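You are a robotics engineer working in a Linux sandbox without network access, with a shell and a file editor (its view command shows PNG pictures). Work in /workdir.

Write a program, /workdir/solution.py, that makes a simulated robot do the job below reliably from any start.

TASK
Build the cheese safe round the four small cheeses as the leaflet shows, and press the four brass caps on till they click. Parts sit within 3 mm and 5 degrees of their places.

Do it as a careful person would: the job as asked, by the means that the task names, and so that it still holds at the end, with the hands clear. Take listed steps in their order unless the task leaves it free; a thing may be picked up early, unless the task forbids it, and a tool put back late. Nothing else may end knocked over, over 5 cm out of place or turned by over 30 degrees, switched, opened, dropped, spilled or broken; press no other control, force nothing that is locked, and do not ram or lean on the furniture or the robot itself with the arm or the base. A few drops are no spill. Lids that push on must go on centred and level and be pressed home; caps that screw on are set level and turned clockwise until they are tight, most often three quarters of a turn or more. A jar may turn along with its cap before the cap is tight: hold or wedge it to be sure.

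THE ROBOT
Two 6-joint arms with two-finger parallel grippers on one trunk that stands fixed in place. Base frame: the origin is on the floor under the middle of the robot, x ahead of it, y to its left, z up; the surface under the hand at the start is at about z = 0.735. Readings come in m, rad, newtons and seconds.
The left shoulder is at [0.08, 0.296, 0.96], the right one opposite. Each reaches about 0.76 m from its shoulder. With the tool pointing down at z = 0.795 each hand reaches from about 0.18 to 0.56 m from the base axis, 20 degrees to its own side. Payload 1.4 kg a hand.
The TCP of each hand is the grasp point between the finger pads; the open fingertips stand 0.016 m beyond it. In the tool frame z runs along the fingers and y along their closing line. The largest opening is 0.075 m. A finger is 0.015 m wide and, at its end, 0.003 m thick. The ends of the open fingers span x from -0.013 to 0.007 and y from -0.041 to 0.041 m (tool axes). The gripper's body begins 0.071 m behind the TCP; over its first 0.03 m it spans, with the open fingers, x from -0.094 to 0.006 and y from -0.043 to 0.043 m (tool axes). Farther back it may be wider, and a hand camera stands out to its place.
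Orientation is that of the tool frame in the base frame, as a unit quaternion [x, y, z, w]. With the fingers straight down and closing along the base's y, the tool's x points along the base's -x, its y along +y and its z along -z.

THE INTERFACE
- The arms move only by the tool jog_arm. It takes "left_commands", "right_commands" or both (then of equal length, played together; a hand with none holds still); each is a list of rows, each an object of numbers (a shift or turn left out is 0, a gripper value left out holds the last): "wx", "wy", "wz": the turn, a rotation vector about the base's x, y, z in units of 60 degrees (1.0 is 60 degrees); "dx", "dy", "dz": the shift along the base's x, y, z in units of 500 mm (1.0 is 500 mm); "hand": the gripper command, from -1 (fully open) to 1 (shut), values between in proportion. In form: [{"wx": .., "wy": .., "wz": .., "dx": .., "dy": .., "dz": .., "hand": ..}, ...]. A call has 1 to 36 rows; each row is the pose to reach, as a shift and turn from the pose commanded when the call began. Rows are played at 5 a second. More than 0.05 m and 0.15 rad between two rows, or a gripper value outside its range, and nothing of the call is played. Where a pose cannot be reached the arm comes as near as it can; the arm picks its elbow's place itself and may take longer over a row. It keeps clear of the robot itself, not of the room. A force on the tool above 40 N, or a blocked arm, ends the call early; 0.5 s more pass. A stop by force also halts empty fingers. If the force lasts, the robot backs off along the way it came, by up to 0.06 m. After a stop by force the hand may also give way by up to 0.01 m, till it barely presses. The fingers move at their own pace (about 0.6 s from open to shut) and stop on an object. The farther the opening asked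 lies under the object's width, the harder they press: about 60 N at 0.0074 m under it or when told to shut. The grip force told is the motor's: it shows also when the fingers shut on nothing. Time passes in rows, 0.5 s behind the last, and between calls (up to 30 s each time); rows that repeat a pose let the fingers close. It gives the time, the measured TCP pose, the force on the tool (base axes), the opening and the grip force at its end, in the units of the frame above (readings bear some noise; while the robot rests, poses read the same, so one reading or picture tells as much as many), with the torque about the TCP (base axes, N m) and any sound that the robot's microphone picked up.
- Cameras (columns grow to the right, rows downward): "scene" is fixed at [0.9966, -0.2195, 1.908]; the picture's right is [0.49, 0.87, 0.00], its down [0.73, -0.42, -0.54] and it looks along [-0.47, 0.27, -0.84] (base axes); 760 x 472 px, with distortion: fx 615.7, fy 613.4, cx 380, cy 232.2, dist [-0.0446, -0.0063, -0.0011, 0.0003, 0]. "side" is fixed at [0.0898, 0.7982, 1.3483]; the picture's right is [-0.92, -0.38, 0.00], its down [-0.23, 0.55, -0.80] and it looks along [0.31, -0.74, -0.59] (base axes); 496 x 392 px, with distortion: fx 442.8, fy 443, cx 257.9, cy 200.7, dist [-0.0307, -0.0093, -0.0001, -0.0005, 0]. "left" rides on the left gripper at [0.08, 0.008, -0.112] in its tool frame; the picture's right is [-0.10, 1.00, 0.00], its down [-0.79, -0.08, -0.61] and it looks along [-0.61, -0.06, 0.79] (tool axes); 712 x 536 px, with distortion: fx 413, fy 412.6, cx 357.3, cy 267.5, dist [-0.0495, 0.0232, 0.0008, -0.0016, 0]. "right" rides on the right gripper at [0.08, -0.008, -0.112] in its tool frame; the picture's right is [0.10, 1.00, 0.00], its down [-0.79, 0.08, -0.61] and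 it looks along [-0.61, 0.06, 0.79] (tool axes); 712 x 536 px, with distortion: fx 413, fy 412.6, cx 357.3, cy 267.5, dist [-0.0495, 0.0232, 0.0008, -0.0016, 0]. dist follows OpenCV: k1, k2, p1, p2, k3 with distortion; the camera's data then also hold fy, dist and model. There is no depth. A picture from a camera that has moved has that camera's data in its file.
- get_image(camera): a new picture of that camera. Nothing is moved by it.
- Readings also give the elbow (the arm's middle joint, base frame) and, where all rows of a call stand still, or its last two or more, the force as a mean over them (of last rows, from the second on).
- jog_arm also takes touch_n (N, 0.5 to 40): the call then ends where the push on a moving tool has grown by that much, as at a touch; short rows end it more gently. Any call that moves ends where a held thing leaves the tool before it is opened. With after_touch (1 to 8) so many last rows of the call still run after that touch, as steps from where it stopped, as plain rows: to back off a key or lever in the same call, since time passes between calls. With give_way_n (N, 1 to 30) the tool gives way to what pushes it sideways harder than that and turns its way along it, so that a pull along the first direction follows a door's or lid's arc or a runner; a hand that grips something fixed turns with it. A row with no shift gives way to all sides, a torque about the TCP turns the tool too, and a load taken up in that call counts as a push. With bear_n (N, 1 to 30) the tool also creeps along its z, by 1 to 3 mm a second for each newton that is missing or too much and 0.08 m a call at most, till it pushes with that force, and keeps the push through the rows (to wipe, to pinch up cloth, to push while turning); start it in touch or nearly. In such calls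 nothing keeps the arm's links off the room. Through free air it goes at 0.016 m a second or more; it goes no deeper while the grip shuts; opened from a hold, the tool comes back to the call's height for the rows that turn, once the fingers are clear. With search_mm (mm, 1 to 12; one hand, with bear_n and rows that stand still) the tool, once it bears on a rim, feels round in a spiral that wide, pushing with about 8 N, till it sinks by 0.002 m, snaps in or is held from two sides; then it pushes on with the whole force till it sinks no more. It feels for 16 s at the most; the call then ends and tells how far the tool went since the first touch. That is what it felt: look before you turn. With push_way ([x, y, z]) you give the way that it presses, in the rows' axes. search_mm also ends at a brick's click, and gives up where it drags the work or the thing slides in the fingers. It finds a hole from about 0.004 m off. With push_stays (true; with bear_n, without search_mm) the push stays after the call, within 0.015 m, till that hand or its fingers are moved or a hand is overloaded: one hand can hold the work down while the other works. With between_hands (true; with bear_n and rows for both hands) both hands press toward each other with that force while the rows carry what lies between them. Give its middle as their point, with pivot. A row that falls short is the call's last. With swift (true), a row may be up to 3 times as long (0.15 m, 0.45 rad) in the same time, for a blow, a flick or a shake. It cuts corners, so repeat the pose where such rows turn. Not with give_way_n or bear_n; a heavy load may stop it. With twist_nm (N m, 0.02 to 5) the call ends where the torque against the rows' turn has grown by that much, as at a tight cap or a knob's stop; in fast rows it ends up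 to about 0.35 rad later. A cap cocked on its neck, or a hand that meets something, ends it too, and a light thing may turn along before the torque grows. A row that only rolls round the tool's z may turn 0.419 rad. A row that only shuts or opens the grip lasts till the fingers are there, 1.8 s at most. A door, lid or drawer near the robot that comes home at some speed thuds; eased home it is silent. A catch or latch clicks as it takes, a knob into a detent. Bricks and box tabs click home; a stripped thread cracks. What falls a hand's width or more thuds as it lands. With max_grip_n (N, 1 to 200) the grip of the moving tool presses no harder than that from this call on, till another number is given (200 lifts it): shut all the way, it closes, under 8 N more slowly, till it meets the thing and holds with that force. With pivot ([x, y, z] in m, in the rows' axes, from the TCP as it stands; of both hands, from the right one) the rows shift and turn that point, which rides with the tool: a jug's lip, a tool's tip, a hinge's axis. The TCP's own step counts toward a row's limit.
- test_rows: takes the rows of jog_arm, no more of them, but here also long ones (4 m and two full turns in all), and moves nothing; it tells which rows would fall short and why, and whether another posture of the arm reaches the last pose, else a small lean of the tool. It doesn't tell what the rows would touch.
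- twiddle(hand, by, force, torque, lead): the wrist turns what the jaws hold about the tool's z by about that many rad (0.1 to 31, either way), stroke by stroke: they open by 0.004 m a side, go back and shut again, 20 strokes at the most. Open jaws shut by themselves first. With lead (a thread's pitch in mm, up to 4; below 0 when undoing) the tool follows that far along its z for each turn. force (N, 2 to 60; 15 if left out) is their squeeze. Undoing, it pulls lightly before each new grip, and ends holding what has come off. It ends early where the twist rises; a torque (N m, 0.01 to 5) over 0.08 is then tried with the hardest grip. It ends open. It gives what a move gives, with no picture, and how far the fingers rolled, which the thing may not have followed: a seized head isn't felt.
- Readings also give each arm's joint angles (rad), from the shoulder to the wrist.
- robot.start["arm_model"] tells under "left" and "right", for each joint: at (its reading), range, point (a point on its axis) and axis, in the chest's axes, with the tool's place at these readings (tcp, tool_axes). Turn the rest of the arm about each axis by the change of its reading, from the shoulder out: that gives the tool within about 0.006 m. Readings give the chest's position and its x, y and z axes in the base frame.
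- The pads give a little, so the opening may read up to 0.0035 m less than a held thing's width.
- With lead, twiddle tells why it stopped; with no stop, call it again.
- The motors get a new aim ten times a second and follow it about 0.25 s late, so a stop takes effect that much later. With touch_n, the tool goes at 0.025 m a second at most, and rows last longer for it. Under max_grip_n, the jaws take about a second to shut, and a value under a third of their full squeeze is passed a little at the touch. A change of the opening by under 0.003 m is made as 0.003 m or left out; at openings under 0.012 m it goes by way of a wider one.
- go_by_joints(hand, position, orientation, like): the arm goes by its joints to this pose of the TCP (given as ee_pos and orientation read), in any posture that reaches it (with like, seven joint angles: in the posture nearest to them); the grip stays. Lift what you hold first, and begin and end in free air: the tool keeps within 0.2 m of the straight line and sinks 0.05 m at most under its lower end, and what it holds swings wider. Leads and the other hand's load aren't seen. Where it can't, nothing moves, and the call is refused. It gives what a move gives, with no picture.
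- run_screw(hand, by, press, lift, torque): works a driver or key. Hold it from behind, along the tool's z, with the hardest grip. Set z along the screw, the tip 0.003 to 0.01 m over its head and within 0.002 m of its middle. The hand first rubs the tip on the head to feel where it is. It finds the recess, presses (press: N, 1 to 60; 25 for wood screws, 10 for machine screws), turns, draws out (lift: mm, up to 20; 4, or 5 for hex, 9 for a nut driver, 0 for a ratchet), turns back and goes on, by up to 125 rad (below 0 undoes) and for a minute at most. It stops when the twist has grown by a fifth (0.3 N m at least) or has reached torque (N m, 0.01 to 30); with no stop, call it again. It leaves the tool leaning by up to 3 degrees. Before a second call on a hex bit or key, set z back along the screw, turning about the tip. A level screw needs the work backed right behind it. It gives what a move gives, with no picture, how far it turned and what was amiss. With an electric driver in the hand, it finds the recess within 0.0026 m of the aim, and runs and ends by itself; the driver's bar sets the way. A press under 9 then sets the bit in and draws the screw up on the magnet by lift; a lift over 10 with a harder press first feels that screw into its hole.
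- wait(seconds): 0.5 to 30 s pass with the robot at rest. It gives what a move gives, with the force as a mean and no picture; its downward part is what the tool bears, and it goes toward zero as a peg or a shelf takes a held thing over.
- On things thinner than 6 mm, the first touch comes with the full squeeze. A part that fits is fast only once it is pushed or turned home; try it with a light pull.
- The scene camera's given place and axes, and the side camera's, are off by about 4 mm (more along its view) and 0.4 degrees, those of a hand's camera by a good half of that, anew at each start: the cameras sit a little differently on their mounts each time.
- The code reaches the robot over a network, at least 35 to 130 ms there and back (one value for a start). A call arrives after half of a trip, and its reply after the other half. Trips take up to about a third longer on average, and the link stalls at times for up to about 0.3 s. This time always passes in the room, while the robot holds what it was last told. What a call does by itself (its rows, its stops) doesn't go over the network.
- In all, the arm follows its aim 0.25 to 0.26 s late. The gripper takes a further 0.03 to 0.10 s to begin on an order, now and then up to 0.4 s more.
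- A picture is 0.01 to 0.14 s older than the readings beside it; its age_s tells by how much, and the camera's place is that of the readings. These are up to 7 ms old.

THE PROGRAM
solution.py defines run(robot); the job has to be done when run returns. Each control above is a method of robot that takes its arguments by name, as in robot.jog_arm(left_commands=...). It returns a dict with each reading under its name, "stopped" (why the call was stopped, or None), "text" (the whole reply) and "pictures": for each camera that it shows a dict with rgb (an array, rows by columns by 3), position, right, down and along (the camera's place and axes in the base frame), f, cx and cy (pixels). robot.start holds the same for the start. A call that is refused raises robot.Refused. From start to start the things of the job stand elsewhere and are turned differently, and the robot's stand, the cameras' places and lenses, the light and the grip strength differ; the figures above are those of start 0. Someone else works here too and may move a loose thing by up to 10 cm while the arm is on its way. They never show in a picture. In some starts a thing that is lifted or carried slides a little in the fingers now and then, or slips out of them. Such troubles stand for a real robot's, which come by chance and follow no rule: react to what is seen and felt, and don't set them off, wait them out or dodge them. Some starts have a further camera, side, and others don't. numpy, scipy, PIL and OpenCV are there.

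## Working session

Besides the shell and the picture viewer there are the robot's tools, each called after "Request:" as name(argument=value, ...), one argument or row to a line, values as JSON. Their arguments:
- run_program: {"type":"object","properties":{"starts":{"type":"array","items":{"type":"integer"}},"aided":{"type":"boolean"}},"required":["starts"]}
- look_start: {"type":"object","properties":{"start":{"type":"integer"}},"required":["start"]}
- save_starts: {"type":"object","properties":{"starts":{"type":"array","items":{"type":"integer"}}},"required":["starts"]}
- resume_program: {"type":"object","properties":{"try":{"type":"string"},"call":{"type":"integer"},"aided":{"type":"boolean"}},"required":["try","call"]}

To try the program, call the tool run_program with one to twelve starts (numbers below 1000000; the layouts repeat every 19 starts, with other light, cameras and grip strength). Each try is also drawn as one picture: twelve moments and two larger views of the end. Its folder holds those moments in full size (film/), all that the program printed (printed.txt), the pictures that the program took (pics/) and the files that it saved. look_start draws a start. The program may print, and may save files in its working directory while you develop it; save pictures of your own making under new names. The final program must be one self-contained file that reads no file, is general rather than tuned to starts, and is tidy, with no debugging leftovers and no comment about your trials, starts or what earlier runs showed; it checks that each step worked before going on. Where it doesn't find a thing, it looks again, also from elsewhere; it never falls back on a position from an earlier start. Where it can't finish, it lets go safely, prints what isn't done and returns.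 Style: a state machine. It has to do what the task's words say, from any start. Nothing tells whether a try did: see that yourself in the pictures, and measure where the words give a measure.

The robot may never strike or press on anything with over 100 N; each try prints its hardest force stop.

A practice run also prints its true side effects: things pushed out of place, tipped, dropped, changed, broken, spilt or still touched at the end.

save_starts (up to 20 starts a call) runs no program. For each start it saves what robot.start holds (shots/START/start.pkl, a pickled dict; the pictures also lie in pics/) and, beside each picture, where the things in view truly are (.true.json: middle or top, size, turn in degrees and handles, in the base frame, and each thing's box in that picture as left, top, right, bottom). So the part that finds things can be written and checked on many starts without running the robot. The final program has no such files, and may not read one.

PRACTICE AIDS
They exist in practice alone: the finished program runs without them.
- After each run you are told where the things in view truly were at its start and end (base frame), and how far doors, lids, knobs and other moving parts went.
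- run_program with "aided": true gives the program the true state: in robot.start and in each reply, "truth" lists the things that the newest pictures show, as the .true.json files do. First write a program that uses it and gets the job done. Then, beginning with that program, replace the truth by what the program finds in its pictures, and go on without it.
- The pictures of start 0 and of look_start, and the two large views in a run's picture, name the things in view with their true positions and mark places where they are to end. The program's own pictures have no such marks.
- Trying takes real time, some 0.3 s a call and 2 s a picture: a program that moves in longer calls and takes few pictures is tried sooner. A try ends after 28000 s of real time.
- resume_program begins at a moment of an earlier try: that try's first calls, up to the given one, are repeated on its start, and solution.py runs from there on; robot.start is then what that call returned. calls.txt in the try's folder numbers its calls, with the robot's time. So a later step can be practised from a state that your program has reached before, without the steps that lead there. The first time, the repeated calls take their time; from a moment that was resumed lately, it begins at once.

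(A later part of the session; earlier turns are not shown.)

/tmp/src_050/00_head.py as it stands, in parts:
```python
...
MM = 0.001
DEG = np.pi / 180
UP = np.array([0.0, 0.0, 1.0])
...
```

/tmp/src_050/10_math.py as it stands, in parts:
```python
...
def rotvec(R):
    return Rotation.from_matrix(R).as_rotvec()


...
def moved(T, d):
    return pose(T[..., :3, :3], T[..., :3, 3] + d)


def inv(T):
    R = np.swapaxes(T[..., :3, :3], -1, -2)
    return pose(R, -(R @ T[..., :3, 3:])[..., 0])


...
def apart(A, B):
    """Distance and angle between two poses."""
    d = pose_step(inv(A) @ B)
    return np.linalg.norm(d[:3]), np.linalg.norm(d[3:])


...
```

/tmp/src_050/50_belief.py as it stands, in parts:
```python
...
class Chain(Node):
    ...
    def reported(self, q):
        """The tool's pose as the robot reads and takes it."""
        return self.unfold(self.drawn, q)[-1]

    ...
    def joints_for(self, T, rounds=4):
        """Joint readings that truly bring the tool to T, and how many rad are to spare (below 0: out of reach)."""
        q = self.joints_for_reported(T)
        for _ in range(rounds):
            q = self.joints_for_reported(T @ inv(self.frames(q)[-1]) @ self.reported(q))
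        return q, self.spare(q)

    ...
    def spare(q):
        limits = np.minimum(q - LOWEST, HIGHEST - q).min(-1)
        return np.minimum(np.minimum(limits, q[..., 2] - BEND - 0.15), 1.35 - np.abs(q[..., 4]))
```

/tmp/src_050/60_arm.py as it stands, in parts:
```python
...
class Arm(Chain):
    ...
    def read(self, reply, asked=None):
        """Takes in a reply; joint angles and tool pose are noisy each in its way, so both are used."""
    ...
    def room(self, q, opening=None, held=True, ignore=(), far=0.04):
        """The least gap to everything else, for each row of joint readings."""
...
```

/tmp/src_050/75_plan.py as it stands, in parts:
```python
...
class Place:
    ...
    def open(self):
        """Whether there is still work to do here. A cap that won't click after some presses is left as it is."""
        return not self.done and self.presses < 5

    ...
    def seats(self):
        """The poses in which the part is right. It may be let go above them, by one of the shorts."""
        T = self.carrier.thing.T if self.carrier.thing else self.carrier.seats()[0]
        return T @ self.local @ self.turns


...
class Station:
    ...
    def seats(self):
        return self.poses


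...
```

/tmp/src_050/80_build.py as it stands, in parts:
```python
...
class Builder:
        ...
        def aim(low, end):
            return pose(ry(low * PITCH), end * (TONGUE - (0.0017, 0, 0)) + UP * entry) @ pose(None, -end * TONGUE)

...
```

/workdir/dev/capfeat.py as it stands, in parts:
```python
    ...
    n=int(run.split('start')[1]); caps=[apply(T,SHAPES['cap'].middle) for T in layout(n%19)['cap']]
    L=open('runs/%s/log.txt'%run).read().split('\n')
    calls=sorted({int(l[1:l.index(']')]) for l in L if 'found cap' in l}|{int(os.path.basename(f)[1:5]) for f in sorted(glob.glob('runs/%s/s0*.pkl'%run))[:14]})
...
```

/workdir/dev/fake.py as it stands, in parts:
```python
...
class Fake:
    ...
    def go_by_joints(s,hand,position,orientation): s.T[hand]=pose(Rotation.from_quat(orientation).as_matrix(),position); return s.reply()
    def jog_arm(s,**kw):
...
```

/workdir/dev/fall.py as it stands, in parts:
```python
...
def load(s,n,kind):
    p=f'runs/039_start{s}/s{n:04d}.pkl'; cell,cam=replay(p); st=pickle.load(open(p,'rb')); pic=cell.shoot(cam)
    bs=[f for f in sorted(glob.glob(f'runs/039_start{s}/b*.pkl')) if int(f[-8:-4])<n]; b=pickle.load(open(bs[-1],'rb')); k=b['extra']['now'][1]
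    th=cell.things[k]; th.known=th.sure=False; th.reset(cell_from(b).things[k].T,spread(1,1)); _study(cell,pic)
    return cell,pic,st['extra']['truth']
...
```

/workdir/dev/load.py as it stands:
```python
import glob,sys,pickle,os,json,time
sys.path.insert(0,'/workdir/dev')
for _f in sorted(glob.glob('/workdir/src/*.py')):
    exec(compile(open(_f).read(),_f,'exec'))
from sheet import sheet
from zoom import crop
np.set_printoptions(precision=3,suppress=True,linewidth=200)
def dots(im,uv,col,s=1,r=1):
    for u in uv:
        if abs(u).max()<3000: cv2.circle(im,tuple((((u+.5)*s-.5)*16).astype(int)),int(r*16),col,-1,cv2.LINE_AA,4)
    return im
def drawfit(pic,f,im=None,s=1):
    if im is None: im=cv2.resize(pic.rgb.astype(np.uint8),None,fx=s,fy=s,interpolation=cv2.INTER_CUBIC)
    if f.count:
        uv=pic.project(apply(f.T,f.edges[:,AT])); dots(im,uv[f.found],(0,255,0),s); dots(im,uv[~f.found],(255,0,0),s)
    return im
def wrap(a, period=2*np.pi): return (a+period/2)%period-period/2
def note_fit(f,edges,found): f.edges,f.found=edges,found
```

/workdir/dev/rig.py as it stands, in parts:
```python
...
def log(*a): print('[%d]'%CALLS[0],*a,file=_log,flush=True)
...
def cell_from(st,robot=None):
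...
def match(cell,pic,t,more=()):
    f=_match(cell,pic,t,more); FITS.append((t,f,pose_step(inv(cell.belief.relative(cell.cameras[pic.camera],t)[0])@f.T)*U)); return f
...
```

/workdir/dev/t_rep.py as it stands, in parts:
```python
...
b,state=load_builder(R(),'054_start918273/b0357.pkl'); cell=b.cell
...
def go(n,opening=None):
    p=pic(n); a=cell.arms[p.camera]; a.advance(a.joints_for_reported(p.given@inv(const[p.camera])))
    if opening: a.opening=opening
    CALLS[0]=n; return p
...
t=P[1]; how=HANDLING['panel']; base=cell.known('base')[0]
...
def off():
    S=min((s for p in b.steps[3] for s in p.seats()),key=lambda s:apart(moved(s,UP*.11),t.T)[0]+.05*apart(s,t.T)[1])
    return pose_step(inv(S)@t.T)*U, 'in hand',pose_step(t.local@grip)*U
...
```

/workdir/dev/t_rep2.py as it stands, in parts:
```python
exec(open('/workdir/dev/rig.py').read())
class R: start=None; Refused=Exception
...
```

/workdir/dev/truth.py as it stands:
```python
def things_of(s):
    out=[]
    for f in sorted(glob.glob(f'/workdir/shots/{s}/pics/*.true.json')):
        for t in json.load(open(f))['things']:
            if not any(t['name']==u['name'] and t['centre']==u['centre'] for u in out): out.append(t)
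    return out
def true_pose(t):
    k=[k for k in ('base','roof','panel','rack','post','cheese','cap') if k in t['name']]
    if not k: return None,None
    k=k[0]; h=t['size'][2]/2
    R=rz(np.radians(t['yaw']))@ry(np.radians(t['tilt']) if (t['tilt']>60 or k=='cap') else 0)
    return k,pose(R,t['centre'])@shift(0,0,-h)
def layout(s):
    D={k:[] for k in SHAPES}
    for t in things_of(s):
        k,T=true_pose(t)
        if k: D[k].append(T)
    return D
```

```bash
cd /workdir; cat >> dev/t_rep.py <<'EOF'
print()
for n in [int(f.split('/')[-1].split('_')[0]) for f in sorted(glob.glob('runs/053_start918273/pics/[4-6]??_right.png'))]:
    go(n); S=min((s for p in b.steps[3] for s in p.seats()),key=lambda s:apart(moved(s,UP*.11),t.T)[0]+.05*apart(s,t.T)[1])
    want=arm.joints_for(moved(t.T,-S[:3,:3]@(off()[0][:3]*[0,1,0])*MM)@inv(t.local))[0]
    print(n,'q',arm.q/DEG,'spare %.2f'%arm.spare(arm.q),'room %.1f'%(arm.room(arm.q[None],ignore=[arm.other,t])[0]*1e3),'off',off()[0][:3],'dq',(want-arm.q)/DEG)
EOF
python3 dev/t_rep.py 2>&1 | tail -52 | cut -c1-220; sed -n 1,326p src/60_arm.py
```

```text
403 q [ 24.02  53.84  39.03  35.29 -60.96 -36.65] spare 0.29 room 13.8 off [ -2.57  -8.47 147.57] dq [ 0.37 -3.61  6.74 -3.56  0.28  0.49]
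406 q [ 24.03  53.84  39.03  35.27 -60.95 -36.64] spare 0.29 room 13.8 off [ -2.47  -8.48 147.56] dq [ 0.37 -3.61  6.75 -3.56  0.28  0.49]
414 q [ 26.1   57.24  34.42  40.05 -56.36 -39.1 ] spare 0.21 room 2.5 off [  1.61  -6.94 127.38] dq [ 0.33 -3.42  6.53 -3.43  0.23  0.4 ]
420 q [ 26.17  57.61  35.3   39.57 -56.31 -38.95] spare 0.23 room 1.8 off [  1.36  -4.91 119.17] dq [ 0.23 -2.44  4.66 -2.46  0.16  0.29]
426 q [ 26.14  58.44  32.92  40.71 -56.38 -38.98] spare 0.18 room 2.0 off [  2.5   -7.24 123.36] dq [ 0.34 -3.75  7.18 -3.77  0.24  0.42]
432 q [ 26.13  58.06  34.11  39.87 -56.34 -38.9 ] spare 0.21 room 2.1 off [  2.28  -7.11 121.35] dq [ 0.33 -3.54  6.77 -3.56  0.24  0.41]
439 q [ 26.2   57.9   34.    39.5  -56.46 -38.66] spare 0.20 room 1.5 off [  4.16  -7.85 124.53] dq [ 0.37 -3.87  7.39 -3.89  0.27  0.45]
445 q [ 24.32  53.54  39.99  33.86 -60.81 -35.2 ] spare 0.29 room 14.5 off [  2.79  -4.59 147.01] dq [ 0.2  -1.98  3.71 -1.96  0.16  0.26]
449 q [ 24.23  53.55  39.13  35.18 -60.73 -35.71] spare 0.29 room 16.0 off [  0.73  -4.26 149.66] dq [ 0.19 -1.89  3.56 -1.87  0.14  0.25]
452 q [ 24.23  53.53  39.15  35.16 -60.72 -35.7 ] spare 0.29 room 16.1 off [  0.74  -4.29 149.77] dq [ 0.19 -1.91  3.58 -1.88  0.15  0.25]
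459 q [ 22.91  47.86  59.89  11.65 -64.33 -29.16] spare 0.23 room 0.2 off [  4.82  -5.68 125.42] dq [ 0.24 -1.56  2.84 -1.54  0.21  0.29]
466 q [ 23.1   47.95  59.64  11.77 -64.32 -29.16] spare 0.23 room 0.6 off [  5.2   -6.07 125.94] dq [ 0.26 -1.67  3.04 -1.65  0.22  0.31]
472 q [ 23.14  48.24  59.33  11.84 -64.39 -28.91] spare 0.23 room -0.5 off [  5.71  -5.71 124.89] dq [ 0.24 -1.59  2.89 -1.57  0.21  0.3 ]
478 q [ 23.15  48.09  59.49  12.1  -64.44 -29.2 ] spare 0.23 room -0.9 off [  5.31  -4.88 124.95] dq [ 0.21 -1.36  2.47 -1.34  0.18  0.25]
484 q [ 23.12  47.97  59.9   11.42 -64.29 -29.02] spare 0.23 room -0.3 off [  5.31  -5.95 124.66] dq [ 0.25 -1.63  2.97 -1.61  0.22  0.31]
492 q [ 22.87  48.07  62.52   9.51 -64.72 -29.43] spare 0.22 room -0.5 off [  3.71  -2.6  111.3 ] dq [ 0.11 -0.69  1.27 -0.7   0.09  0.14]
498 q [ 22.9   47.96  62.72   9.37 -64.72 -29.05] spare 0.22 room -0.8 off [  3.78  -1.28 111.4 ] dq [ 0.05 -0.34  0.63 -0.35  0.05  0.07]
504 q [ 22.86  47.86  62.37   9.74 -64.8  -29.43] spare 0.22 room -0.6 off [  3.81  -2.47 113.97] dq [ 0.11 -0.66  1.21 -0.67  0.09  0.13]
510 q [ 22.83  48.15  61.69  10.02 -64.62 -29.51] spare 0.22 room -0.7 off [  3.9   -4.73 114.72] dq [ 0.2  -1.27  2.31 -1.27  0.17  0.25]
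516 q [ 22.8   48.1   61.86  10.11 -64.9  -29.45] spare 0.22 room -0.6 off [  3.62  -3.01 114.2 ] dq [ 0.13 -0.81  1.49 -0.82  0.11  0.16]
525 q [ 24.23  56.66  63.41   7.74 -61.51 -34.97] spare 0.28 room -5.3 off [ 0.86 -4.25 19.85] dq [ 0.19 -1.06  2.09 -1.24  0.14  0.25]
529 q [ 24.1   53.05  40.55  33.93 -61.1  -35.53] spare 0.28 room 14.6 off [ -0.22  -4.96 148.65] dq [ 0.22 -2.1   3.93 -2.07  0.17  0.29]
533 q [ 24.08  53.92  37.63  36.23 -61.11 -36.34] spare 0.27 room 19.8 off [ -0.47  -6.79 153.75] dq [ 0.3  -3.06  5.75 -3.02  0.23  0.39]
536 q [ 24.09  53.95  37.61  36.24 -61.1  -36.34] spare 0.27 room 19.7 off [ -0.38  -6.77 153.64] dq [ 0.3  -3.06  5.74 -3.02  0.23  0.39]
543 q [ 23.14  48.    60.26  11.28 -64.37 -29.01] spare 0.23 room -3.6 off [  6.72  -3.52 122.49] dq [ 0.15 -0.97  1.77 -0.96  0.13  0.18]
550 q [ 23.07  48.09  59.26  12.46 -64.48 -29.23] spare 0.22 room -1.0 off [  6.08  -3.82 125.7 ] dq [ 0.16 -1.07  1.95 -1.06  0.14  0.2 ]
556 q [ 23.13  47.94  59.7   12.18 -64.41 -29.21] spare 0.23 room -1.8 off [  5.88  -3.27 124.83] dq [ 0.14 -0.91  1.66 -0.9   0.12  0.17]
562 q [ 23.02  48.18  58.82  12.74 -64.53 -29.13] spare 0.22 room 0.5 off [  6.05  -4.21 127.1 ] dq [ 0.18 -1.19  2.17 -1.18  0.15  0.22]
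568 q [ 23.1   48.15  59.24  11.93 -64.59 -29.17] spare 0.22 room 0.1 off [  6.9   -5.44 126.51] dq [ 0.23 -1.51  2.76 -1.5   0.2   0.28]
575 q [ 22.79  48.18  61.91  10.13 -64.88 -29.63] spare 0.22 room -0.9 off [  3.36  -3.21 113.07] dq [ 0.14 -0.86  1.58 -0.87  0.11  0.17]
582 q [ 22.8   47.96  62.96   9.5  -64.76 -29.22] spare 0.22 room -1.7 off [  2.5   -0.64 109.6 ] dq [ 0.03 -0.17  0.31 -0.17  0.02  0.03]
588 q [ 22.81  48.25  61.78  10.17 -64.92 -29.55] spare 0.22 room -0.6 off [  3.78  -3.07 113.24] dq [ 0.13 -0.83  1.52 -0.84  0.11  0.16]
594 q [ 22.71  48.17  61.96   9.71 -64.83 -29.2 ] spare 0.22 room -1.0 off [  3.22  -4.   113.61] dq [ 0.17 -1.07  1.96 -1.08  0.14  0.21]
600 q [ 22.77  47.93  61.95   9.97 -64.72 -29.58] spare 0.22 room -1.1 off [  2.97  -4.6  115.43] dq [ 0.2  -1.23  2.24 -1.23  0.17  0.24]
607 q [ 24.06  54.09  39.84  33.87 -61.26 -35.01] spare 0.28 room 10.0 off [ -0.48  -5.86 143.06] dq [ 0.26 -2.52  4.72 -2.5   0.2   0.34]
611 q [ 24.03  54.08  39.21  34.15 -61.24 -35.02] spare 0.28 room 12.7 off [ -0.25  -7.01 146.42] dq [ 0.31 -3.02  5.66 -2.99  0.23  0.4 ]
614 q [ 24.04  54.07  39.22  34.12 -61.23 -35.01] spare 0.28 room 12.9 off [ -0.14  -7.04 146.54] dq [ 0.31 -3.03  5.68 -2.99  0.24  0.4 ]
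621 q [ 23.04  48.03  59.62  12.25 -64.48 -28.95] spare 0.22 room -1.6 off [  5.54  -2.65 124.4 ] dq [ 0.11 -0.74  1.35 -0.74  0.1   0.14]
627 q [ 23.09  47.9   60.53  10.91 -64.43 -28.57] spare 0.23 room -3.1 off [  6.22  -3.09 122.55] dq [ 0.13 -0.85  1.55 -0.84  0.11  0.16]
633 q [ 22.99  48.23  59.3   11.96 -64.53 -28.97] spare 0.22 room -1.0 off [  6.16  -4.95 125.19] dq [ 0.21 -1.38  2.51 -1.36  0.18  0.26]
639 q [ 23.09  48.12  59.21  12.31 -64.48 -28.98] spare 0.22 room -0.5 off [  5.89  -4.19 126.04] dq [ 0.18 -1.17  2.14 -1.16  0.15  0.22]
646 q [ 23.11  48.06  59.26  12.67 -64.64 -29.26] spare 0.22 room -0.8 off [  5.7   -2.95 125.76] dq [ 0.13 -0.83  1.52 -0.83  0.11  0.16]
653 q [ 22.86  48.34  62.01  10.05 -64.76 -29.46] spare 0.22 room -0.6 off [  3.61  -2.35 110.86] dq [ 0.1  -0.63  1.16 -0.64  0.08  0.13]
659 q [ 22.7   48.01  62.13   9.95 -64.92 -29.14] spare 0.22 room -1.5 off [  2.65  -2.3  113.77] dq [ 0.1  -0.62  1.13 -0.62  0.08  0.12]
665 q [ 22.77  48.27  61.35  10.86 -64.7  -29.63] spare 0.22 room -1.9 off [  2.3   -3.65 114.02] dq [ 0.15 -0.99  1.81 -0.99  0.13  0.19]
671 q [ 22.8   48.14  62.2    9.65 -64.69 -29.  ] spare 0.22 room -1.3 off [  2.9   -3.04 112.41] dq [ 0.13 -0.81  1.49 -0.82  0.11  0.16]
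677 q [ 22.7   48.14  61.74  10.55 -64.84 -29.63] spare 0.22 room -1.9 off [  2.28  -3.08 113.72] dq [ 0.13 -0.83  1.52 -0.84  0.11  0.16]
686 q [ 24.2   56.43  63.71   7.81 -61.47 -35.2 ] spare 0.28 room -5.6 off [-0.02 -4.07 20.2 ] dq [ 0.18 -1.01  1.99 -1.18  0.14  0.24]
690 q [ 54.97  60.6   58.14  -9.77 -35.19 -11.99] spare 0.62 room 16.7 off [242.07  22.68  29.28] dq [-1.85  4.4  -8.76  4.86 -1.72 -0.86]
692 q [ 54.98  61.84  59.76 -13.2  -34.62 -11.5 ] spare 0.65 room 16.8 off [242.71  21.46  13.6 ] dq [-1.75  3.92 -7.9   4.43 -1.63 -0.79]
695 q [ 54.98  61.86  59.79 -13.21 -34.62 -11.5 ] spare 0.65 room 16.7 off [242.56  21.59  13.14] dq [-1.76  3.95 -7.95  4.46 -1.64 -0.79]
696 q [ 54.98  61.86  59.79 -13.21 -34.62 -11.5 ] spare 0.65 room 16.7 off [242.56  21.59  13.14] dq [-1.76  3.95 -7.95  4.46 -1.64 -0.79]


# ---------------------------------------------------------------- moving an arm

class Trouble(Exception):
    """A step did not go as it should."""


class NoWay(Trouble):
    """A move could not be planned; nothing has moved."""


DOWN = np.diag([-1.0, 1.0, -1.0])
STIFFNESS = np.array([80.0, 80, 80, 10, 10, 10])        # N m per rad
LOADS = {"roof": 2.8, "rack": 0.9, "panel": 0.8, "cheese": 0.55, "post": 0.55, "cap": 0.3}      # N
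SHAKE = np.array([0.6, 1.2, -1.2, 1, 1, 1]) * DEG
DRAG = np.array([0.1, 0.15]) * DEG      # how far shoulder and elbow trail as they lift, for each N m that they bear


def tool_pose(p, head=0.0, tilt=0.0):
    """The tool at p, its back towards the heading head, and its fingers tilted that way from straight down."""
    return pose(rz(head) @ ry(-tilt) @ DOWN, p)


def way_off(T):
    """The way in which open jaws come off a part: up, as far as that leads between them, else back along the fingers."""
    y, z = T[..., :3, 1], T[..., :3, 2]
    return unit(UP - y * y[..., 2:] - 2 * z * y[..., 2:] ** 2)


def shares(A, B, way, turn):
    """Equal steps from one pose to another, none longer than a way and a turn."""
    count = int(max(np.array(apart(A, B)) / (way, turn))) + 1
    return np.arange(1, count + 1) / count


class Arm(Chain):
    def __init__(self, cell, side):
        self.cell, self.side, self.held = cell, side, None
        self.claims = []            # postures that the other arm has to leave free
        self.signs = np.array([1, 1, 1, 1, 1, 1]) if side == "right" else np.array([-1, 1, 1, 1, -1, -1])
        super().__init__(cell.belief, side, self.joint_reading(cell.robot.start))
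        self.read(cell.robot.start)
        self.lose_aim()
        self.trim = np.array([0, -0.08, -0.14, 0.11, 0, 0]) * DEG

    def joint_reading(self, reply):
        return (np.array(reply[self.side + "_joint angles"])[[0, 1, 3, 4, 5, 6]] - [0, 0, 0, 0, np.pi / 2, 0]) * self.signs

    def read(self, reply, asked=None):
        """Takes in a reply; joint angles and tool pose are noisy each in its way, so both are used."""
        q = self.joint_reading(reply)
        F = self.unfold(self.drawn, q)
        told = pose(Rotation.from_quat(reply[self.side + "_orientation"]).as_matrix(), reply[self.side + "_ee_pos"])
        J = np.array([adjoint(inv(F[-1]) @ F[j])[:, 3 + JOINT_AXES[j]] for j in range(6)]).T
        noise = spread(0.15, 0.045) / (0.04 * DEG) ** 2
        self.advance(q + J.T @ np.linalg.solve(J @ J.T + noise, pose_step(inv(F[-1]) @ told)), asked)
        self.opening = reply[self.side + "_opening"]
        self.force = np.array(reply.get(self.side + "_mean force") or reply[self.side + "_wrist_force"])

    def lose_aim(self):
        """The aim is where the tool should be, and the pose sent differs from it by what the load takes.
        At the start and after a stop, both are only guessed."""
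        self.aim = self.sent = self.reported(self.q)
        self.aim_known = False

    def bearing(self, T):
        """The command under which the soft joints hold the tool at T, with its load."""
        if not self.held:
            return T
        q = self.joints_for_reported(T)
        middle = apply(self.frames(q)[-1] @ self.held.local, self.held.shape.middle)
        return self.reported(self.pushing(q, middle, LOADS[self.held.kind] * UP))

    def play(self, aims, opening=None, **options):
        """Sends reported tool poses as rows and lets the arm come to rest."""
        poses = [self.bearing(T) for T in aims]
        legs = zip([self.sent] + poses, poses)
        poses = [between(A, B, share) for A, B in legs for share in shares(A, B, 0.049, 0.148)] + poses[-1:] * 2
        for first in range(0, len(poses), 36):
            part = poses[first:first + 36]
            steps = [np.r_[(T - self.sent)[:3, 3] / 0.5, rotvec(T[:3, :3] @ self.sent[:3, :3].T) / (60 * DEG)] for T in part]
            rows = [dict(zip(("dx", "dy", "dz", "wx", "wy", "wz"), map(float, s))) for s in steps]
            for row in rows if opening is not None else ():
                row["hand"] = float(np.clip(1 - 2 * opening / WIDEST, -1, 1))
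            reply = self.cell.call("jog_arm", **{self.side + "_commands": rows}, **options)
            stopped = reply["stopped"] or next((f"{key}: {reply[key]}" for key in reply if "out of reach" in key), None)
            self.aim, self.sent = aims[-1], part[-1]
            self.read(reply, None if stopped else self.joints_for_reported(np.array(part)))
            if stopped:
                self.lose_aim()
                raise Trouble(stopped)

    def set_aim(self):
        """In free air: makes the commanded pose a known one again, if the robot lets it."""
        T = self.reported(self.q)
        with contextlib.suppress(Trouble):
            self.read(self.cell.call("go_by_joints", hand=self.side, position=T[:3, 3].tolist(),
                                     orientation=Rotation.from_matrix(T[:3, :3]).as_quat().tolist()))
            self.aim, self.sent, self.aim_known = T, T, True

    def grip(self, opening, force=200):
        self.play([self.aim], opening, max_grip_n=force)

    # -- room to move

    def balls(self, F, opening, held=True):
        """Hand, arm and load as balls, for link frames F."""
        parts = [placed(F[-1], hand_balls(round(opening / MM))), self.limb_balls(F)]
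        if held and self.held:
            parts.append(placed(F[-1] @ self.held.local, self.held.shape.balls))
        return np.concatenate(parts, -2)

    @staticmethod
    def limb_balls(F):
        return np.concatenate([placed(F[k], balls) for k, balls in LIMB_BALLS], -2)

    @staticmethod
    def fist(F, opening):
        """A few large balls round the hand and its camera."""
        tip = opening / MM / 2
        balls = [(-4, tip, 0, 18), (-4, -tip, 0, 18), (-25, 0, -40, 45), (-44, 30, -70, 52), (-44, -30, -70, 52),
                 (-44, 0, -130, 42), (30, 0, -118, 25), (85, 0, -119, 32)]
        return placed(F[-1], np.array(balls) * MM)

    def bulk(self, F, opening):
        """A few large balls round the arm, to keep the two arms apart."""
        parts = [self.fist(F, opening), self.limb_balls(F)]
        if self.held:
            parts.append(placed(F[-1] @ self.held.local, self.held.shape.balls[::9] + (0, 0, 0, 0.01)))
        return np.concatenate(parts, -2)

    def room(self, q, opening=None, held=True, ignore=(), far=0.04):
        """The least gap to everything else, for each row of joint readings."""
        F, opening, other = self.frames(q), self.opening if opening is None else opening, self.other
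        balls = self.balls(F, opening, held)
        gap = clearance(balls, self.cell.obstacles(ignore), far)
        gap = np.minimum(gap, (balls[..., 2] - balls[..., 3] - self.cell.floor(balls)).min(1))
        if other not in ignore:
            mine = self.bulk(F, opening)
            others = other.bulk(other.frames(np.array([other.q, *other.claims])), other.opening).reshape(-1, 4)
            apart_by = np.linalg.norm(mine[:, :, None, :3] - others[:, :3], axis=-1) - mine[..., 3:] - others[:, 3]
            gap = np.minimum(gap, apart_by.min((1, 2)) - 0.008)
        return np.minimum(gap, self.room_to_self(self.fist(F, opening)))

    def room_to_self(self, balls):
        """Keeps the hand off the trunk, the shelf that the arms stand on, and its own shoulder."""
        P = balls[..., :3]
        shelf = np.linalg.norm(np.maximum(P[..., ::2] - (0.163, 0.86), 0), axis=-1)
        shoulder = np.linalg.norm(P - self.root, axis=-1) - 0.09
        return (np.minimum(np.minimum(shelf, shoulder), P[..., 0] - 0.115) - balls[..., 3]).min(1)

    # -- paths

    def stride(self, a, b):
        """About how far the hand goes between two postures."""
        return (np.abs(a - b) * [0.5, 0.5, 0.4, 0.25, 0.2, 0.12]).sum(-1)

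    def ways_out(self, q, margin):
        """From a tight spot: ways up, back along the fingers or aside, each as far as needed to gain room."""
        T, gap, steps = self.frames(q)[-1], self.room(q[None])[0], np.arange(1, 15)[:, None] * 0.012
        aside = [unit((np.cos(a), np.sin(a), 0.4)) for a in np.arange(8) * np.pi / 4]
        directions = [UP, unit(UP - T[:3, 2]), -T[:3, 2], *aside]
        lines = list(self.joints_for(moved(T, steps * np.array(directions)[:, None]), 2)[0]) if gap < margin else []
        ways = [(gap, [q])]
        for line in lines and [lines[0], self.nodded(q, np.zeros(3), -steps), *lines[1:]]:
            gaps = self.room(line)
            good = np.cumprod((self.spare(line) > min(0.02, self.spare(q) - 0.01)) & (gaps > gap - 0.003)) > 0
            if good.any():
                last = np.argmax(np.minimum(gaps[good], margin + 0.004))
                ways.append((gaps[last], [q, *line[:last + 1]]))
            if len(ways) > 3 and max(gap for gap, _ in ways) > 0.012:
                break
        enough = min(max(gap for gap, _ in ways) - 0.004, 0.01)
        return [way for gap, way in ways if gap > enough]

    def path_to(self, goal, margin):
        """A path, as legs of postures, that keeps the margin or nearly as much as its ends have; or None."""
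        if self.room(goal[None])[0] < -0.003:
            return None
        exits = [self.ways_out(q, margin) for q in (self.q, goal)]
        mouths = np.array([way[-1] for ways in exits for way in ways])
        spots, gaps = self.frames(mouths)[-1][:, :3, 3], self.room(mouths)

        def free(q):
            away = np.linalg.norm(self.frames(q)[-1][:, None, :3, 3] - spots, axis=-1)
            need = gaps - 0.002 + 0.25 * np.maximum(away - 0.01, 0) + np.clip(0.5 * (away - 0.02), 0, np.maximum(-gaps, 0))
            return self.room(q) > np.minimum(need.min(1), margin)

        def joined(a, b):
            line = np.linspace(a, b, int(self.stride(a, b) / 0.015) + 3)[1:-1]
            return free(line[len(line) // 8::max(1, len(line) // 4)]).all() and free(line).all()

        def legs(out, corners, back):
            return [leg for leg in (out[1:], *([q] for q in corners), [back[-1]], back[-2::-1]) if leg]

        for out, back in itertools.product(*exits):
            if joined(out[-1], back[-1]):
                return legs(out, [], back)
        trees = [[(way, [way[-1]]) for way in ways] for ways in exits]
        for width in (0.15, 0.25, 0.35, 0.5, 0.5, 0.7):
            share = self.cell.rng.uniform(-0.1, 1.1, (150, 1))
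            via = self.q + share * (goal - self.q) + self.cell.rng.normal(size=(150, 6)) * width * [0.6, 1, 1, 1, 0.6, 0.6]
            via = np.clip(via, LOWEST + (0.1, 0.1, 0.42, 0.1, 0.25, 0.1), HIGHEST - (0.1, 0.1, 0.1, 0.1, 0.25, 0.1))
            via = via[free(via)]
            for q in via[np.argsort(self.stride(via, self.q) + self.stride(via, goal))][:20]:
                links = []
                for tree, ways in zip(trees, exits):
                    near = tree[:len(ways)] + sorted(tree[len(ways):], key=lambda node: self.stride(node[1][-1], q))[:2]
                    links.append(next((node for node in near if joined(node[1][-1], q)), None))
                    if links[-1]:
                        tree.append((links[-1][0], links[-1][1] + [q]))
                if all(links):
                    (out, ahead), (back, behind) = links
                    return legs(out, ahead[1:] + [q] + behind[:0:-1], back)
        return None

    def rest(self, insist=True):
        """Gets out of the other arm's way and out of the cameras' sight. If that one bars the way, it goes first."""
        s = 1 if self.side == "left" else -1
        goal = self.joints_for(tool_pose((0.29, 0.46 * s, 1.06), 0.6 * s, 0.2))[0]
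        try:
            if self.stride(self.q, goal) > 0.03:
                self.travel(goal, False)
        except NoWay:
            if not insist or self.other.claims:
                raise
            self.other.rest(False)
            self.travel(goal, False)

    def travel(self, goal, first=True):
        """Goes round everything to a posture, aiming high for the joints' drag. If it comes first, the other arm makes way."""
        if not self.aim_known and self.room(self.q[None])[0] > 0.012:
            self.set_aim()
        way, first = np.linspace(self.q, goal, 12), first and not self.other.held
        if first and (self.room(way) < np.minimum(self.room(way, ignore=[self.other]), 0.035)).any():
            self.other.rest()
        legs = self.path_to(goal, 0.022)
        if not legs and first:
            self.other.rest()
        legs = legs or self.path_to(goal, 0.014)
        if not legs:
            raise NoWay("no free path")
        start, aims = self.joints_for_reported(self.aim), []
        for leg in legs:
            for corner in leg:
                T = self.reported(np.linspace(start, corner, 12))
                steps = np.array([apart(A, B) for A, B in zip(T, T[1:])]).max(0) * 11
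                length = max(steps[0] / 0.044, steps[1] / 0.135, np.abs(corner - start).max() / 0.17)
                t = np.linspace(0, 1, int(1.35 * length) + 2 + (len(leg) == 1))[1:, None]
                aims += list(start + (corner - start) * (0.3 * t + 0.7 * t * t * (3 - 2 * t)))
                start = corner
            aims += aims[-1:]
        aims = np.array(aims)
        aims[:-1, 1:3] -= DRAG * self.strain(aims[:-1])[:, :2]
        self.play(list(self.reported(aims)))

    # -- fine moves

    def steer(self, *corners, step=0.015):
        """Commands one posture after the other, in rows of at most this step."""
        start, aims = self.joints_for_reported(self.aim), []
        for corner in corners:
            way, turn = apart(self.reported(start), self.reported(corner))
            rows = int(max(way / step, turn / (6 * step))) + 1
            aims += list(self.reported(np.linspace(start, corner, rows + 1)[1:]))
            start = corner
        self.play(aims)

    def line(self, T, step=0.015):
        """Takes the tool straight to a true pose."""
        start = self.frames(self.joints_for_reported(self.aim))[-1]
        way, turn = apart(start, T)
        rows = int(max(way / step, turn / (5 * step))) + 1
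        q, spare = self.joints_for(np.array([between(start, T, (k + 1) / rows) for k in range(rows)]))
        if spare.min() < min(-0.08, spare[0] - 0.01) or spare[-1] < -0.12:
            raise NoWay("out of reach")
        self.steer(*q, step=0.022)

    def withdraw(self, way):
        """Takes the hand up and away.
        If the arm is too short for that, an empty hand backs along its fingers, or the shoulder lifts."""
        T, step = self.T, 0.008 if self.held else 0.015
        for direction in (UP,) if self.held else (way_off(T), unit(UP - T[:3, 2]), -T[:3, 2]):
            with contextlib.suppress(NoWay):
                return self.line(moved(T, way * direction), step)
        return self.steer(self.nodded(self.q, np.zeros(3), -way), step=step)

    def levers(self, q, point):
        """How a point that rides with the tool (given in the room) moves with each joint."""
        F = self.frames(q)
        return np.array([np.cross(F[j][:3, JOINT_AXES[j]], point - F[j][:3, 3]) for j in range(6)]).T

    def pushing(self, q, point, force):
        """The command under which the soft joints, held at q, push with this force at a point."""
        return q + self.levers(q, point).T @ force / STIFFNESS

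    def above(self, T, height):
        """The posture for a tool pose raised by some height. If the arm is too short for that, the shoulder does the rest."""
        heights = np.linspace(height, 0, 8)
        q, spare = self.joints_for(moved(T, heights[:, None] * UP))
        if spare.max() <= 0:
            raise NoWay("out of reach")
        k = np.argmax(spare > min(0.1, 0.7 * spare.max()))
        return self.nodded(q[k], np.zeros(3), heights[k] - height)

    def settle(self, T, point, within, tries=4, shake=1.0):
        """Brings the tool to T, judged sideways at a point in its axes. A fading shake frees the joints of friction."""
        goal = self.joints_for(T)[0]
        for _ in range(tries):
            self.steer(*[goal + self.trim + a * shake * SHAKE for a in (0.6, -0.5, 0.4, -0.3, 0.2, 0)], step=0.03)
            self.trim = np.clip(self.trim + 0.3 * (goal - self.q), -0.4 * DEG, 0.4 * DEG)
            miss = apply(self.T, point) - apply(T, point)
            if np.linalg.norm(miss[:2]) < within:
                break
        return miss

    def jiggle(self, q, shake):
        """Commands a posture and shakes about it, so that the joints and a load in touch don't stick."""
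        self.steer(q, *[q + a * shake * SHAKE for a in (1, -1, 1, -1, 0)], step=0.0055)

    def nodded(self, q, point, drop):
        """The posture in which the shoulder alone has taken a point of the tool's axes lower by drop.
        The other joints stay stuck in their friction, so this move keeps to its line."""
        lever = self.levers(q, apply(self.frames(q)[-1], point))[2, 1]
        return q + np.eye(6)[1] * -drop / lever
```

```bash
cd /workdir; grep -H "TROUBLE stopped" runs/0[345]*/log.txt | cut -c1-170 | tail -40; grep -c go_by runs/05[123]*/calls.txt
```

```text
runs/035_start40/log.txt:[44] TROUBLE stopped in row 5 (right hand): the held thing left the tool; the commanded pose is now the measured one
runs/035_start45/log.txt:[321] TROUBLE stopped in row 36 (right hand): the arm was blocked; the commanded pose is now the measured one
runs/038_start64/log.txt:[641] TROUBLE stopped in row 5 (right hand): the force on the tool passed its limit at 40 N (the readings are from after the stop); the commanded
runs/038_start69/log.txt:[168] TROUBLE stopped in row 7 (left hand): the held thing left the tool; the commanded pose is now the measured one
runs/038_start71/log.txt:[422] TROUBLE stopped in row 4 (left hand): the held thing left the tool; the commanded pose is now the measured one
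runs/038_start75/log.txt:[144] TROUBLE stopped in row 7 (left hand): the held thing left the tool; the commanded pose is now the measured one
runs/049_start130/log.txt:[534] TROUBLE stopped in row 9 (right hand): the held thing left the tool; the commanded pose is now the measured one
runs/050_start140/log.txt:[473] TROUBLE stopped in row 7 (right hand): the held thing left the tool; the commanded pose is now the measured one
runs/050_start140/log.txt:[677] TROUBLE stopped in row 32 (right hand): the force on the tool passed its limit at 40 N (the readings are from after the stop); the command
runs/050_start142/log.txt:[142] TROUBLE stopped in row 6 (left hand): the held thing left the tool; the commanded pose is now the measured one
runs/050_start150/log.txt:[489] TROUBLE stopped in row 5 (right hand): the held thing left the tool; the commanded pose is now the measured one
runs/054_start918273/log.txt:[29] TROUBLE stopped in row 6 (left hand): the held thing left the tool; the commanded pose is now the measured one
runs/054_start918273/log.txt:[44] TROUBLE stopped in row 7 (right hand): the held thing left the tool; the commanded pose is now the measured one
runs/051_start151/calls.txt:2
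runs/051_start152/calls.txt:3
runs/051_start155/calls.txt:2
runs/051_start157/calls.txt:2
runs/051_start158/calls.txt:2
runs/051_start161/calls.txt:2
runs/051_start164/calls.txt:2
runs/051_start165/calls.txt:2
runs/051_start168/calls.txt:4
runs/052_start153/calls.txt:2
runs/052_start154/calls.txt:2
runs/052_start156/calls.txt:3
runs/052_start159/calls.txt:2
runs/052_start160/calls.txt:2
runs/052_start162/calls.txt:2
runs/052_start163/calls.txt:2
runs/052_start166/calls.txt:2
runs/052_start167/calls.txt:2
runs/053_start169/calls.txt:3
runs/053_start20987/calls.txt:2
runs/053_start310556/calls.txt:2
runs/053_start4012/calls.txt:2
runs/053_start77341/calls.txt:2
runs/053_start918273/calls.txt:4
```

```bash
cd /workdir; cat > dev/x_aim.py <<'EOF'
import numpy as np
from scipy.spatial.transform import Rotation as Ro
def run(robot):
    def show(tag,r):
        print(tag,np.round(np.array(r['right_ee_pos'])*1e3,1),np.round(np.degrees((Ro.from_quat(r['right_orientation'])*Ro.from_quat(robot.start['right_orientation']).inv()).as_rotvec()),2),r['stopped'])
    def rows(*ds): return [dict(dx=d[0]/.5,dy=d[1]/.5,dz=d[2]/.5) for d in ds]
    def centre(tag):
        s=[(a*.012,a*.012,a*.012) for a in (1,-1,.8,-.8,.6,-.6,.4,-.4,.2,-.2,0,0,0)]
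        show(tag,robot.jog_arm(right_commands=rows(*s)))
    def trail():
        robot.jog_arm(right_commands=rows((-.02,-.02,-.03),(-.02,-.02,-.03)))
        show(' trailing',robot.jog_arm(right_commands=rows(*[(.02*k/8,.02*k/8,.03*k/8) for k in range(1,9)],(.02,.02,.03))))
    robot.jog_arm(right_commands=rows(*[(.01*k,-.03*k,0) for k in range(1,8)]))
    centre('start'); trail(); centre('no stop')
    for k in range(3):
        trail()
        r=robot.jog_arm(left_commands=rows((0,0,.02),(0,0,.04),(0,0,0),(0,0,.04)),touch_n=0.5); show(' left stop',r)
        centre('after stop')
EOF
cp dev/x_aim.py solution.py
```

```text
(no output)
```

Request:
run_program(
  starts=[0],
)

```text
start 0: the program ran to its end; ended at 34 s after 17 calls; force stops 0; side effects: none; picture: runs/055_start0/film.png
truly, at the start (base frame, m): marble base middle [0.436, 0.126, 0.749], turned -87.0 degrees; grooved post middle [0.52, 0.434, 0.815], turned -74.0 degrees; grooved post middle [0.534, 0.384, 0.815], turned -74.0 degrees; grooved post middle [0.549, 0.334, 0.815], turned -74.0 degrees; grooved post middle [0.563, 0.285, 0.815], turned -74.0 degrees; slatted rack middle [0.519, -0.046, 0.759], turned 92.0 degrees; small round cheese middle [0.248, 0.254, 0.753], turned -24.0 degrees; small round cheese middle [0.248, 0.171, 0.752], turned 14.0 degrees; small round cheese middle [0.29, 0.104, 0.756], turned 52.0 degrees; small round cheese middle [0.279, 0.021, 0.756], turned 78.0 degrees; mesh panel middle [0.283, 0.387, 0.794], turned -90.0 degrees; mesh panel middle [0.333, 0.387, 0.794], turned -90.0 degrees; mesh panel middle [0.383, 0.387, 0.794], turned -90.0 degrees; mesh panel middle [0.433, 0.387, 0.794], turned -90.0 degrees; green roof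 middle [0.335, -0.116, 0.759], turned -97.0 degrees; brass acorn cap middle [0.529, -0.157, 0.744], turned 120.0 degrees
truly, at the end (base frame, m): marble base middle [0.436, 0.126, 0.749], turned -87.0 degrees; grooved post middle [0.52, 0.434, 0.815], turned -74.0 degrees; grooved post middle [0.534, 0.384, 0.815], turned -74.0 degrees; grooved post middle [0.549, 0.334, 0.815], turned -74.0 degrees; grooved post middle [0.563, 0.285, 0.815], turned -74.0 degrees; slatted rack middle [0.519, -0.046, 0.759], turned 92.0 degrees; small round cheese middle [0.248, 0.254, 0.753], turned -24.0 degrees; small round cheese middle [0.248, 0.171, 0.752], turned 14.0 degrees; small round cheese middle [0.29, 0.104, 0.756], turned 52.0 degrees; small round cheese middle [0.279, 0.021, 0.756], turned 78.0 degrees; mesh panel middle [0.283, 0.387, 0.794], turned -90.0 degrees; mesh panel middle [0.333, 0.387, 0.794], turned -90.0 degrees; mesh panel middle [0.383, 0.387, 0.794], turned -90.0 degrees; mesh panel middle [0.433, 0.387, 0.794], turned -90.0 degrees; green roof middle [0.335, -0.116, 0.759], turned -97.0 degrees; brass acorn cap middle [0.529, -0.157, 0.744], turned 120.0 degrees
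start [ 341.8 -242.   956.8] [-0.69 -0.    0.11] None
 trailing [ 344.1 -242.   959.6] [-0.57 -0.46  0.11] None
no stop [ 341.2 -242.   958.2] [-0.69  0.11  0.11] None
 trailing [ 343.1 -242.3  958.7] [-0.57 -0.46  0.11] None
 left stop [ 343.4 -243.   958.8] [-0.69 -0.69  0.11] stopped in row 1 (left hand): the force on the tool changed by as much as was asked; the commanded pose now lies on the row's line, as far along as the tool got
after stop [ 342.1 -242.1  958.3] [-0.69 -0.46  0.23] None
 trailing [ 343.3 -243.9  958.2] [-0.57 -0.92  0.11] None
 left stop [ 343.6 -244.2  958.2] [-0.69 -0.92  0.11] stopped in row 1 (left hand): the force on the tool changed by as much as was asked; the commanded pose now lies on the row's line, as far along as the tool got
after stop [ 342.1 -244.7  956.9] [-0.69 -0.8   0.11] None
 trailing [ 343.6 -244.5  958.8] [-0.57 -1.26  0.23] None
 left stop [ 343.8 -244.7  958.8] [-0.57 -1.37  0.23] stopped in row 1 (left hand): the force on the tool changed by as much as was asked; the commanded pose now lies on the row's line, as far along as the tool got
after stop [ 342.  -244.9  956.8] [-0.57 -1.15  0.23] None
```

```bash
cd /workdir; cp dev/final_051.py solution.py
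```

```text
(no output)
```

```bash
cd /workdir; cat > /tmp/aim.py <<'EOF'
exec(open('/workdir/dev/rig.py').read())
import re
for run in ['038_start69','038_start71','038_start75','049_start130','050_start140','050_start142','050_start150','054_start918273','050_start141','050_start143']:
    stops=[(int(m[1]),m[2]) for l in open('runs/%s/log.txt'%run) if (m:=re.match(r'\[(\d+)\] TROUBLE stopped in row \d+ \((\w+)',l))]
    rec={'left':[],'right':[]}
    for f in sorted(glob.glob('runs/%s/s*.pkl'%run))[::2]:
        st=pickle.load(open(f,'rb')); cell=cell_from(st)
        for s,a in cell.arms.items():
            T=a.reported(a.q)
            if a.aim_known: rec[s].append((st['call'],*((T-a.aim)[:3,3]*1e3),*(rotvec(T[:3,:3]@a.aim[:3,:3].T)/DEG)))
    cuts=[0]+[c for c,_ in stops]+[9999] if stops else [0,400,9999]
    print(run,stops)
    for s in rec:
        A=np.array(rec[s])
        for a,b in zip(cuts,cuts[1:]):
            B=A[(A[:,0]>a)&(A[:,0]<=b)]
            if len(B)>2: print('  ',s,a,b,len(B),np.median(B[:,1:],0))
EOF
python3 /tmp/aim.py
```

```text
038_start69 [(168, 'left')]
   left 0 168 33 [ 0.53  0.03  1.21 -0.01 -0.14 -0.02]
   left 168 9999 111 [ 0.4   0.09  0.52 -0.02 -0.06  0.03]
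   right 0 168 33 [ 1.62 -0.13  1.71 -0.01 -0.4  -0.01]
   right 168 9999 111 [ 1.27  0.56  0.71  0.11 -0.43 -0.27]
038_start71 [(422, 'left')]
   left 0 422 79 [ 0.16 -0.26  0.55  0.01 -0.08 -0.04]
   left 422 9999 199 [ 0.38 -0.08  1.67 -0.01 -0.3   0.03]
   right 0 422 80 [ 0.56 -0.48  1.69  0.08 -0.25  0.04]
   right 422 9999 199 [ 0.66 -0.08  2.71  0.01 -0.29  0.04]
038_start75 [(144, 'left')]
   left 0 144 29 [ 0.62 -0.2   1.9  -0.05 -0.28  0.05]
   left 144 9999 208 [ 0.13  0.55  0.74  0.03 -0.14  0.01]
   right 0 144 29 [ 1.27  0.07  0.8  -0.08 -0.47  0.01]
   right 144 9999 208 [ 2.07  0.27  0.19 -0.01 -0.38  0.04]
049_start130 [(534, 'right')]
   left 0 534 101 [ 0.82  0.02  2.01 -0.05 -0.22  0.03]
   left 534 9999 22 [ 0.5  -0.61  3.82  0.13 -0.65 -0.6 ]
   right 0 534 101 [ 0.05 -0.1   0.74  0.08 -0.08 -0.02]
   right 534 9999 22 [ 0.07 -0.26  0.1  -0.01  0.06  0.02]
050_start140 [(473, 'right'), (677, 'right')]
   left 0 473 84 [ 0.47  0.1   1.65  0.01 -0.19  0.  ]
   left 473 677 34 [-1.07  0.02 -1.5  -0.01 -0.01 -0.03]
   left 677 9999 23 [-0.98  0.06 -3.62  0.71 -0.05 -0.08]
   right 0 473 85 [ 0.93 -0.14  1.61  0.07 -0.3  -0.01]
   right 473 677 34 [-0.01 -0.23  1.41  0.02 -0.11 -0.01]
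   right 677 9999 23 [ 0.23  0.21  2.49  0.16 -0.1  -0.01]
050_start142 [(142, 'left')]
   left 0 142 28 [ 0.01 -0.34  0.17  0.02 -0.07 -0.05]
   left 142 9999 109 [-0.18 -0.2   0.9   0.03 -0.22  0.02]
   right 0 142 28 [ 0.55  0.33  1.21  0.18 -0.16  0.02]
   right 142 9999 109 [ 0.58  0.27  2.52  0.19 -0.37  0.04]
050_start150 [(489, 'right')]
   left 0 489 89 [ 0.13  0.41  1.18  0.02 -0.06 -0.02]
   left 489 9999 38 [-0.21 -0.51 -2.43  0.01 -0.2  -0.1 ]
   right 0 489 90 [ 0.99  0.05  1.79 -0.05 -0.26 -0.04]
   right 489 9999 38 [ 0.54 -0.38  0.1   0.04 -0.09 -0.03]
054_start918273 [(29, 'left'), (44, 'right')]
   left 0 29 5 [-0.25  0.75  0.45  0.21 -0.1   0.03]
   left 44 9999 153 [-0.43 -2.64  2.98  0.   -0.22 -0.03]
   right 0 29 5 [-0.1  -1.03  1.78 -0.15 -0.17 -0.17]
   right 44 9999 153 [ 0.43 -0.09  1.65 -0.04 -0.24 -0.03]
050_start141 []
   left 0 400 75 [ 0.35 -0.1   1.15  0.02 -0.12  0.02]
   left 400 9999 70 [ 0.59 -0.26  1.7   0.   -0.25  0.  ]
   right 0 400 75 [ 0.42 -0.08  1.41  0.03 -0.27 -0.08]
   right 400 9999 70 [-0.19  0.05  1.17  0.1  -0.05 -0.03]
050_start143 []
   left 0 400 72 [ 0.41 -0.1   1.05  0.02 -0.23 -0.03]
   left 400 9999 65 [ 0.71  0.78  0.77  0.12 -0.25 -0.01]
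   right 0 400 72 [ 0.42 -0.39  0.24  0.07 -0.08 -0.03]
   right 400 9999 65 [-0.23 -0.85  0.7  -0.04 -0.04 -0.03]
```

```bash
cd /workdir; cat > dev/x_aim.py <<'EOF'
import numpy as np
from scipy.spatial.transform import Rotation as Ro
def run(robot):
    def show(tag,r):
        print(tag,np.round(np.array(r['right_ee_pos'])*1e3,1),np.round(np.degrees((Ro.from_quat(r['right_orientation'])*Ro.from_quat([0,1,0,0]).inv()).as_rotvec()),2))
    def rows(*ds): return [dict(dx=d[0]/.5,dy=d[1]/.5,dz=d[2]/.5,wy=(d[3] if len(d)>3 else 0)/60) for d in ds]
    def centre(tag):
        s=[(a*.012,a*.012,a*.012,a*4) for a in (1,-1,.8,-.8,.6,-.6,.4,-.4,.2,-.2,0,0,0)]
        show(tag,robot.jog_arm(right_commands=rows(*s)))
    def trail():
        robot.jog_arm(right_commands=rows((-.02,-.02,-.03,6),(-.02,-.02,-.03,6)))
        return robot.jog_arm(right_commands=rows(*[(.02*k/8,.02*k/8,.03*k/8,-6*k/8) for k in range(1,9)],(.02,.02,.03,-6)))
    def sync(): robot.go_by_joints(hand='right',position=[.36,-.24,.96],orientation=[0,1,0,0])
    sync(); centre('start')
    for k in range(4): trail(); robot.jog_arm(left_commands=rows((0,0,.02),(0,0,0)))
    centre('4 plain left moves')
    for k in range(4):
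        r=trail(); robot.go_by_joints(hand='left',position=list(r['left_ee_pos']),orientation=list(r['left_orientation']))
    centre('4 left go_by_joints')
    sync(); centre('sync')
    for k in range(4):
        trail(); r=robot.jog_arm(left_commands=rows((0,0,.02),(0,0,.04),(0,0,0),(0,0,.04)),touch_n=0.5); print(' ',bool(r['stopped']))
    centre('4 left stops')
    sync(); centre('sync')
EOF
cp dev/x_aim.py solution.py
```

```text
(no output)
```

Request:
run_program(
  starts=[0],
)

```text
start 0: the program ran to its end; ended at 73 s after 45 calls; force stops 0; side effects: none; picture: runs/056_start0/film.png
truly, at the start (base frame, m): marble base middle [0.436, 0.126, 0.749], turned -87.0 degrees; grooved post middle [0.52, 0.434, 0.815], turned -74.0 degrees; grooved post middle [0.534, 0.384, 0.815], turned -74.0 degrees; grooved post middle [0.549, 0.334, 0.815], turned -74.0 degrees; grooved post middle [0.563, 0.285, 0.815], turned -74.0 degrees; slatted rack middle [0.519, -0.046, 0.759], turned 92.0 degrees; small round cheese middle [0.248, 0.254, 0.753], turned -24.0 degrees; small round cheese middle [0.248, 0.171, 0.752], turned 14.0 degrees; small round cheese middle [0.29, 0.104, 0.756], turned 52.0 degrees; small round cheese middle [0.279, 0.021, 0.756], turned 78.0 degrees; mesh panel middle [0.283, 0.387, 0.794], turned -90.0 degrees; mesh panel middle [0.333, 0.387, 0.794], turned -90.0 degrees; mesh panel middle [0.383, 0.387, 0.794], turned -90.0 degrees; mesh panel middle [0.433, 0.387, 0.794], turned -90.0 degrees; green roof middle [0.335, -0.116, 0.759], turned -97.0 degrees; brass acorn cap middle [0.529, -0.157, 0.744], turned 120.0 degrees
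truly, at the end (base frame, m): marble base middle [0.436, 0.126, 0.749], turned -87.0 degrees; grooved post middle [0.52, 0.434, 0.815], turned -74.0 degrees; grooved post middle [0.534, 0.384, 0.815], turned -74.0 degrees; grooved post middle [0.549, 0.334, 0.815], turned -74.0 degrees; grooved post middle [0.563, 0.285, 0.815], turned -74.0 degrees; slatted rack middle [0.519, -0.046, 0.759], turned 92.0 degrees; small round cheese middle [0.248, 0.254, 0.753], turned -24.0 degrees; small round cheese middle [0.248, 0.171, 0.752], turned 14.0 degrees; small round cheese middle [0.29, 0.104, 0.756], turned 52.0 degrees; small round cheese middle [0.279, 0.021, 0.756], turned 78.0 degrees; mesh panel middle [0.283, 0.387, 0.794], turned -90.0 degrees; mesh panel middle [0.333, 0.387, 0.794], turned -90.0 degrees; mesh panel middle [0.383, 0.387, 0.794], turned -90.0 degrees; mesh panel middle [0.433, 0.387, 0.794], turned -90.0 degrees; green roof middle [0.335, -0.116, 0.759], turned -97.0 degrees; brass acorn cap middle [0.529, -0.157, 0.744], turned 120.0 degrees
start [ 360.2 -240.4  959.1] [ 0.11 -0.46  0.  ]
4 plain left moves [ 359.3 -240.8  960.2] [ 0.   -0.34 -0.11]
4 left go_by_joints [ 359.4 -240.6  959.6] [ 0.11 -0.34  0.  ]
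sync [ 359.9 -240.2  957.8] [ 0.   -0.11  0.23]
  True
  True
  True
  True
4 left stops [ 358.5 -239.8  950.2] [0.69 1.03 1.03]
sync [ 360.3 -239.2  959.9] [ 0.   -0.34  0.11]
```

```bash
cd /workdir; cp dev/final_051.py solution.py
```

```text
(no output)
```

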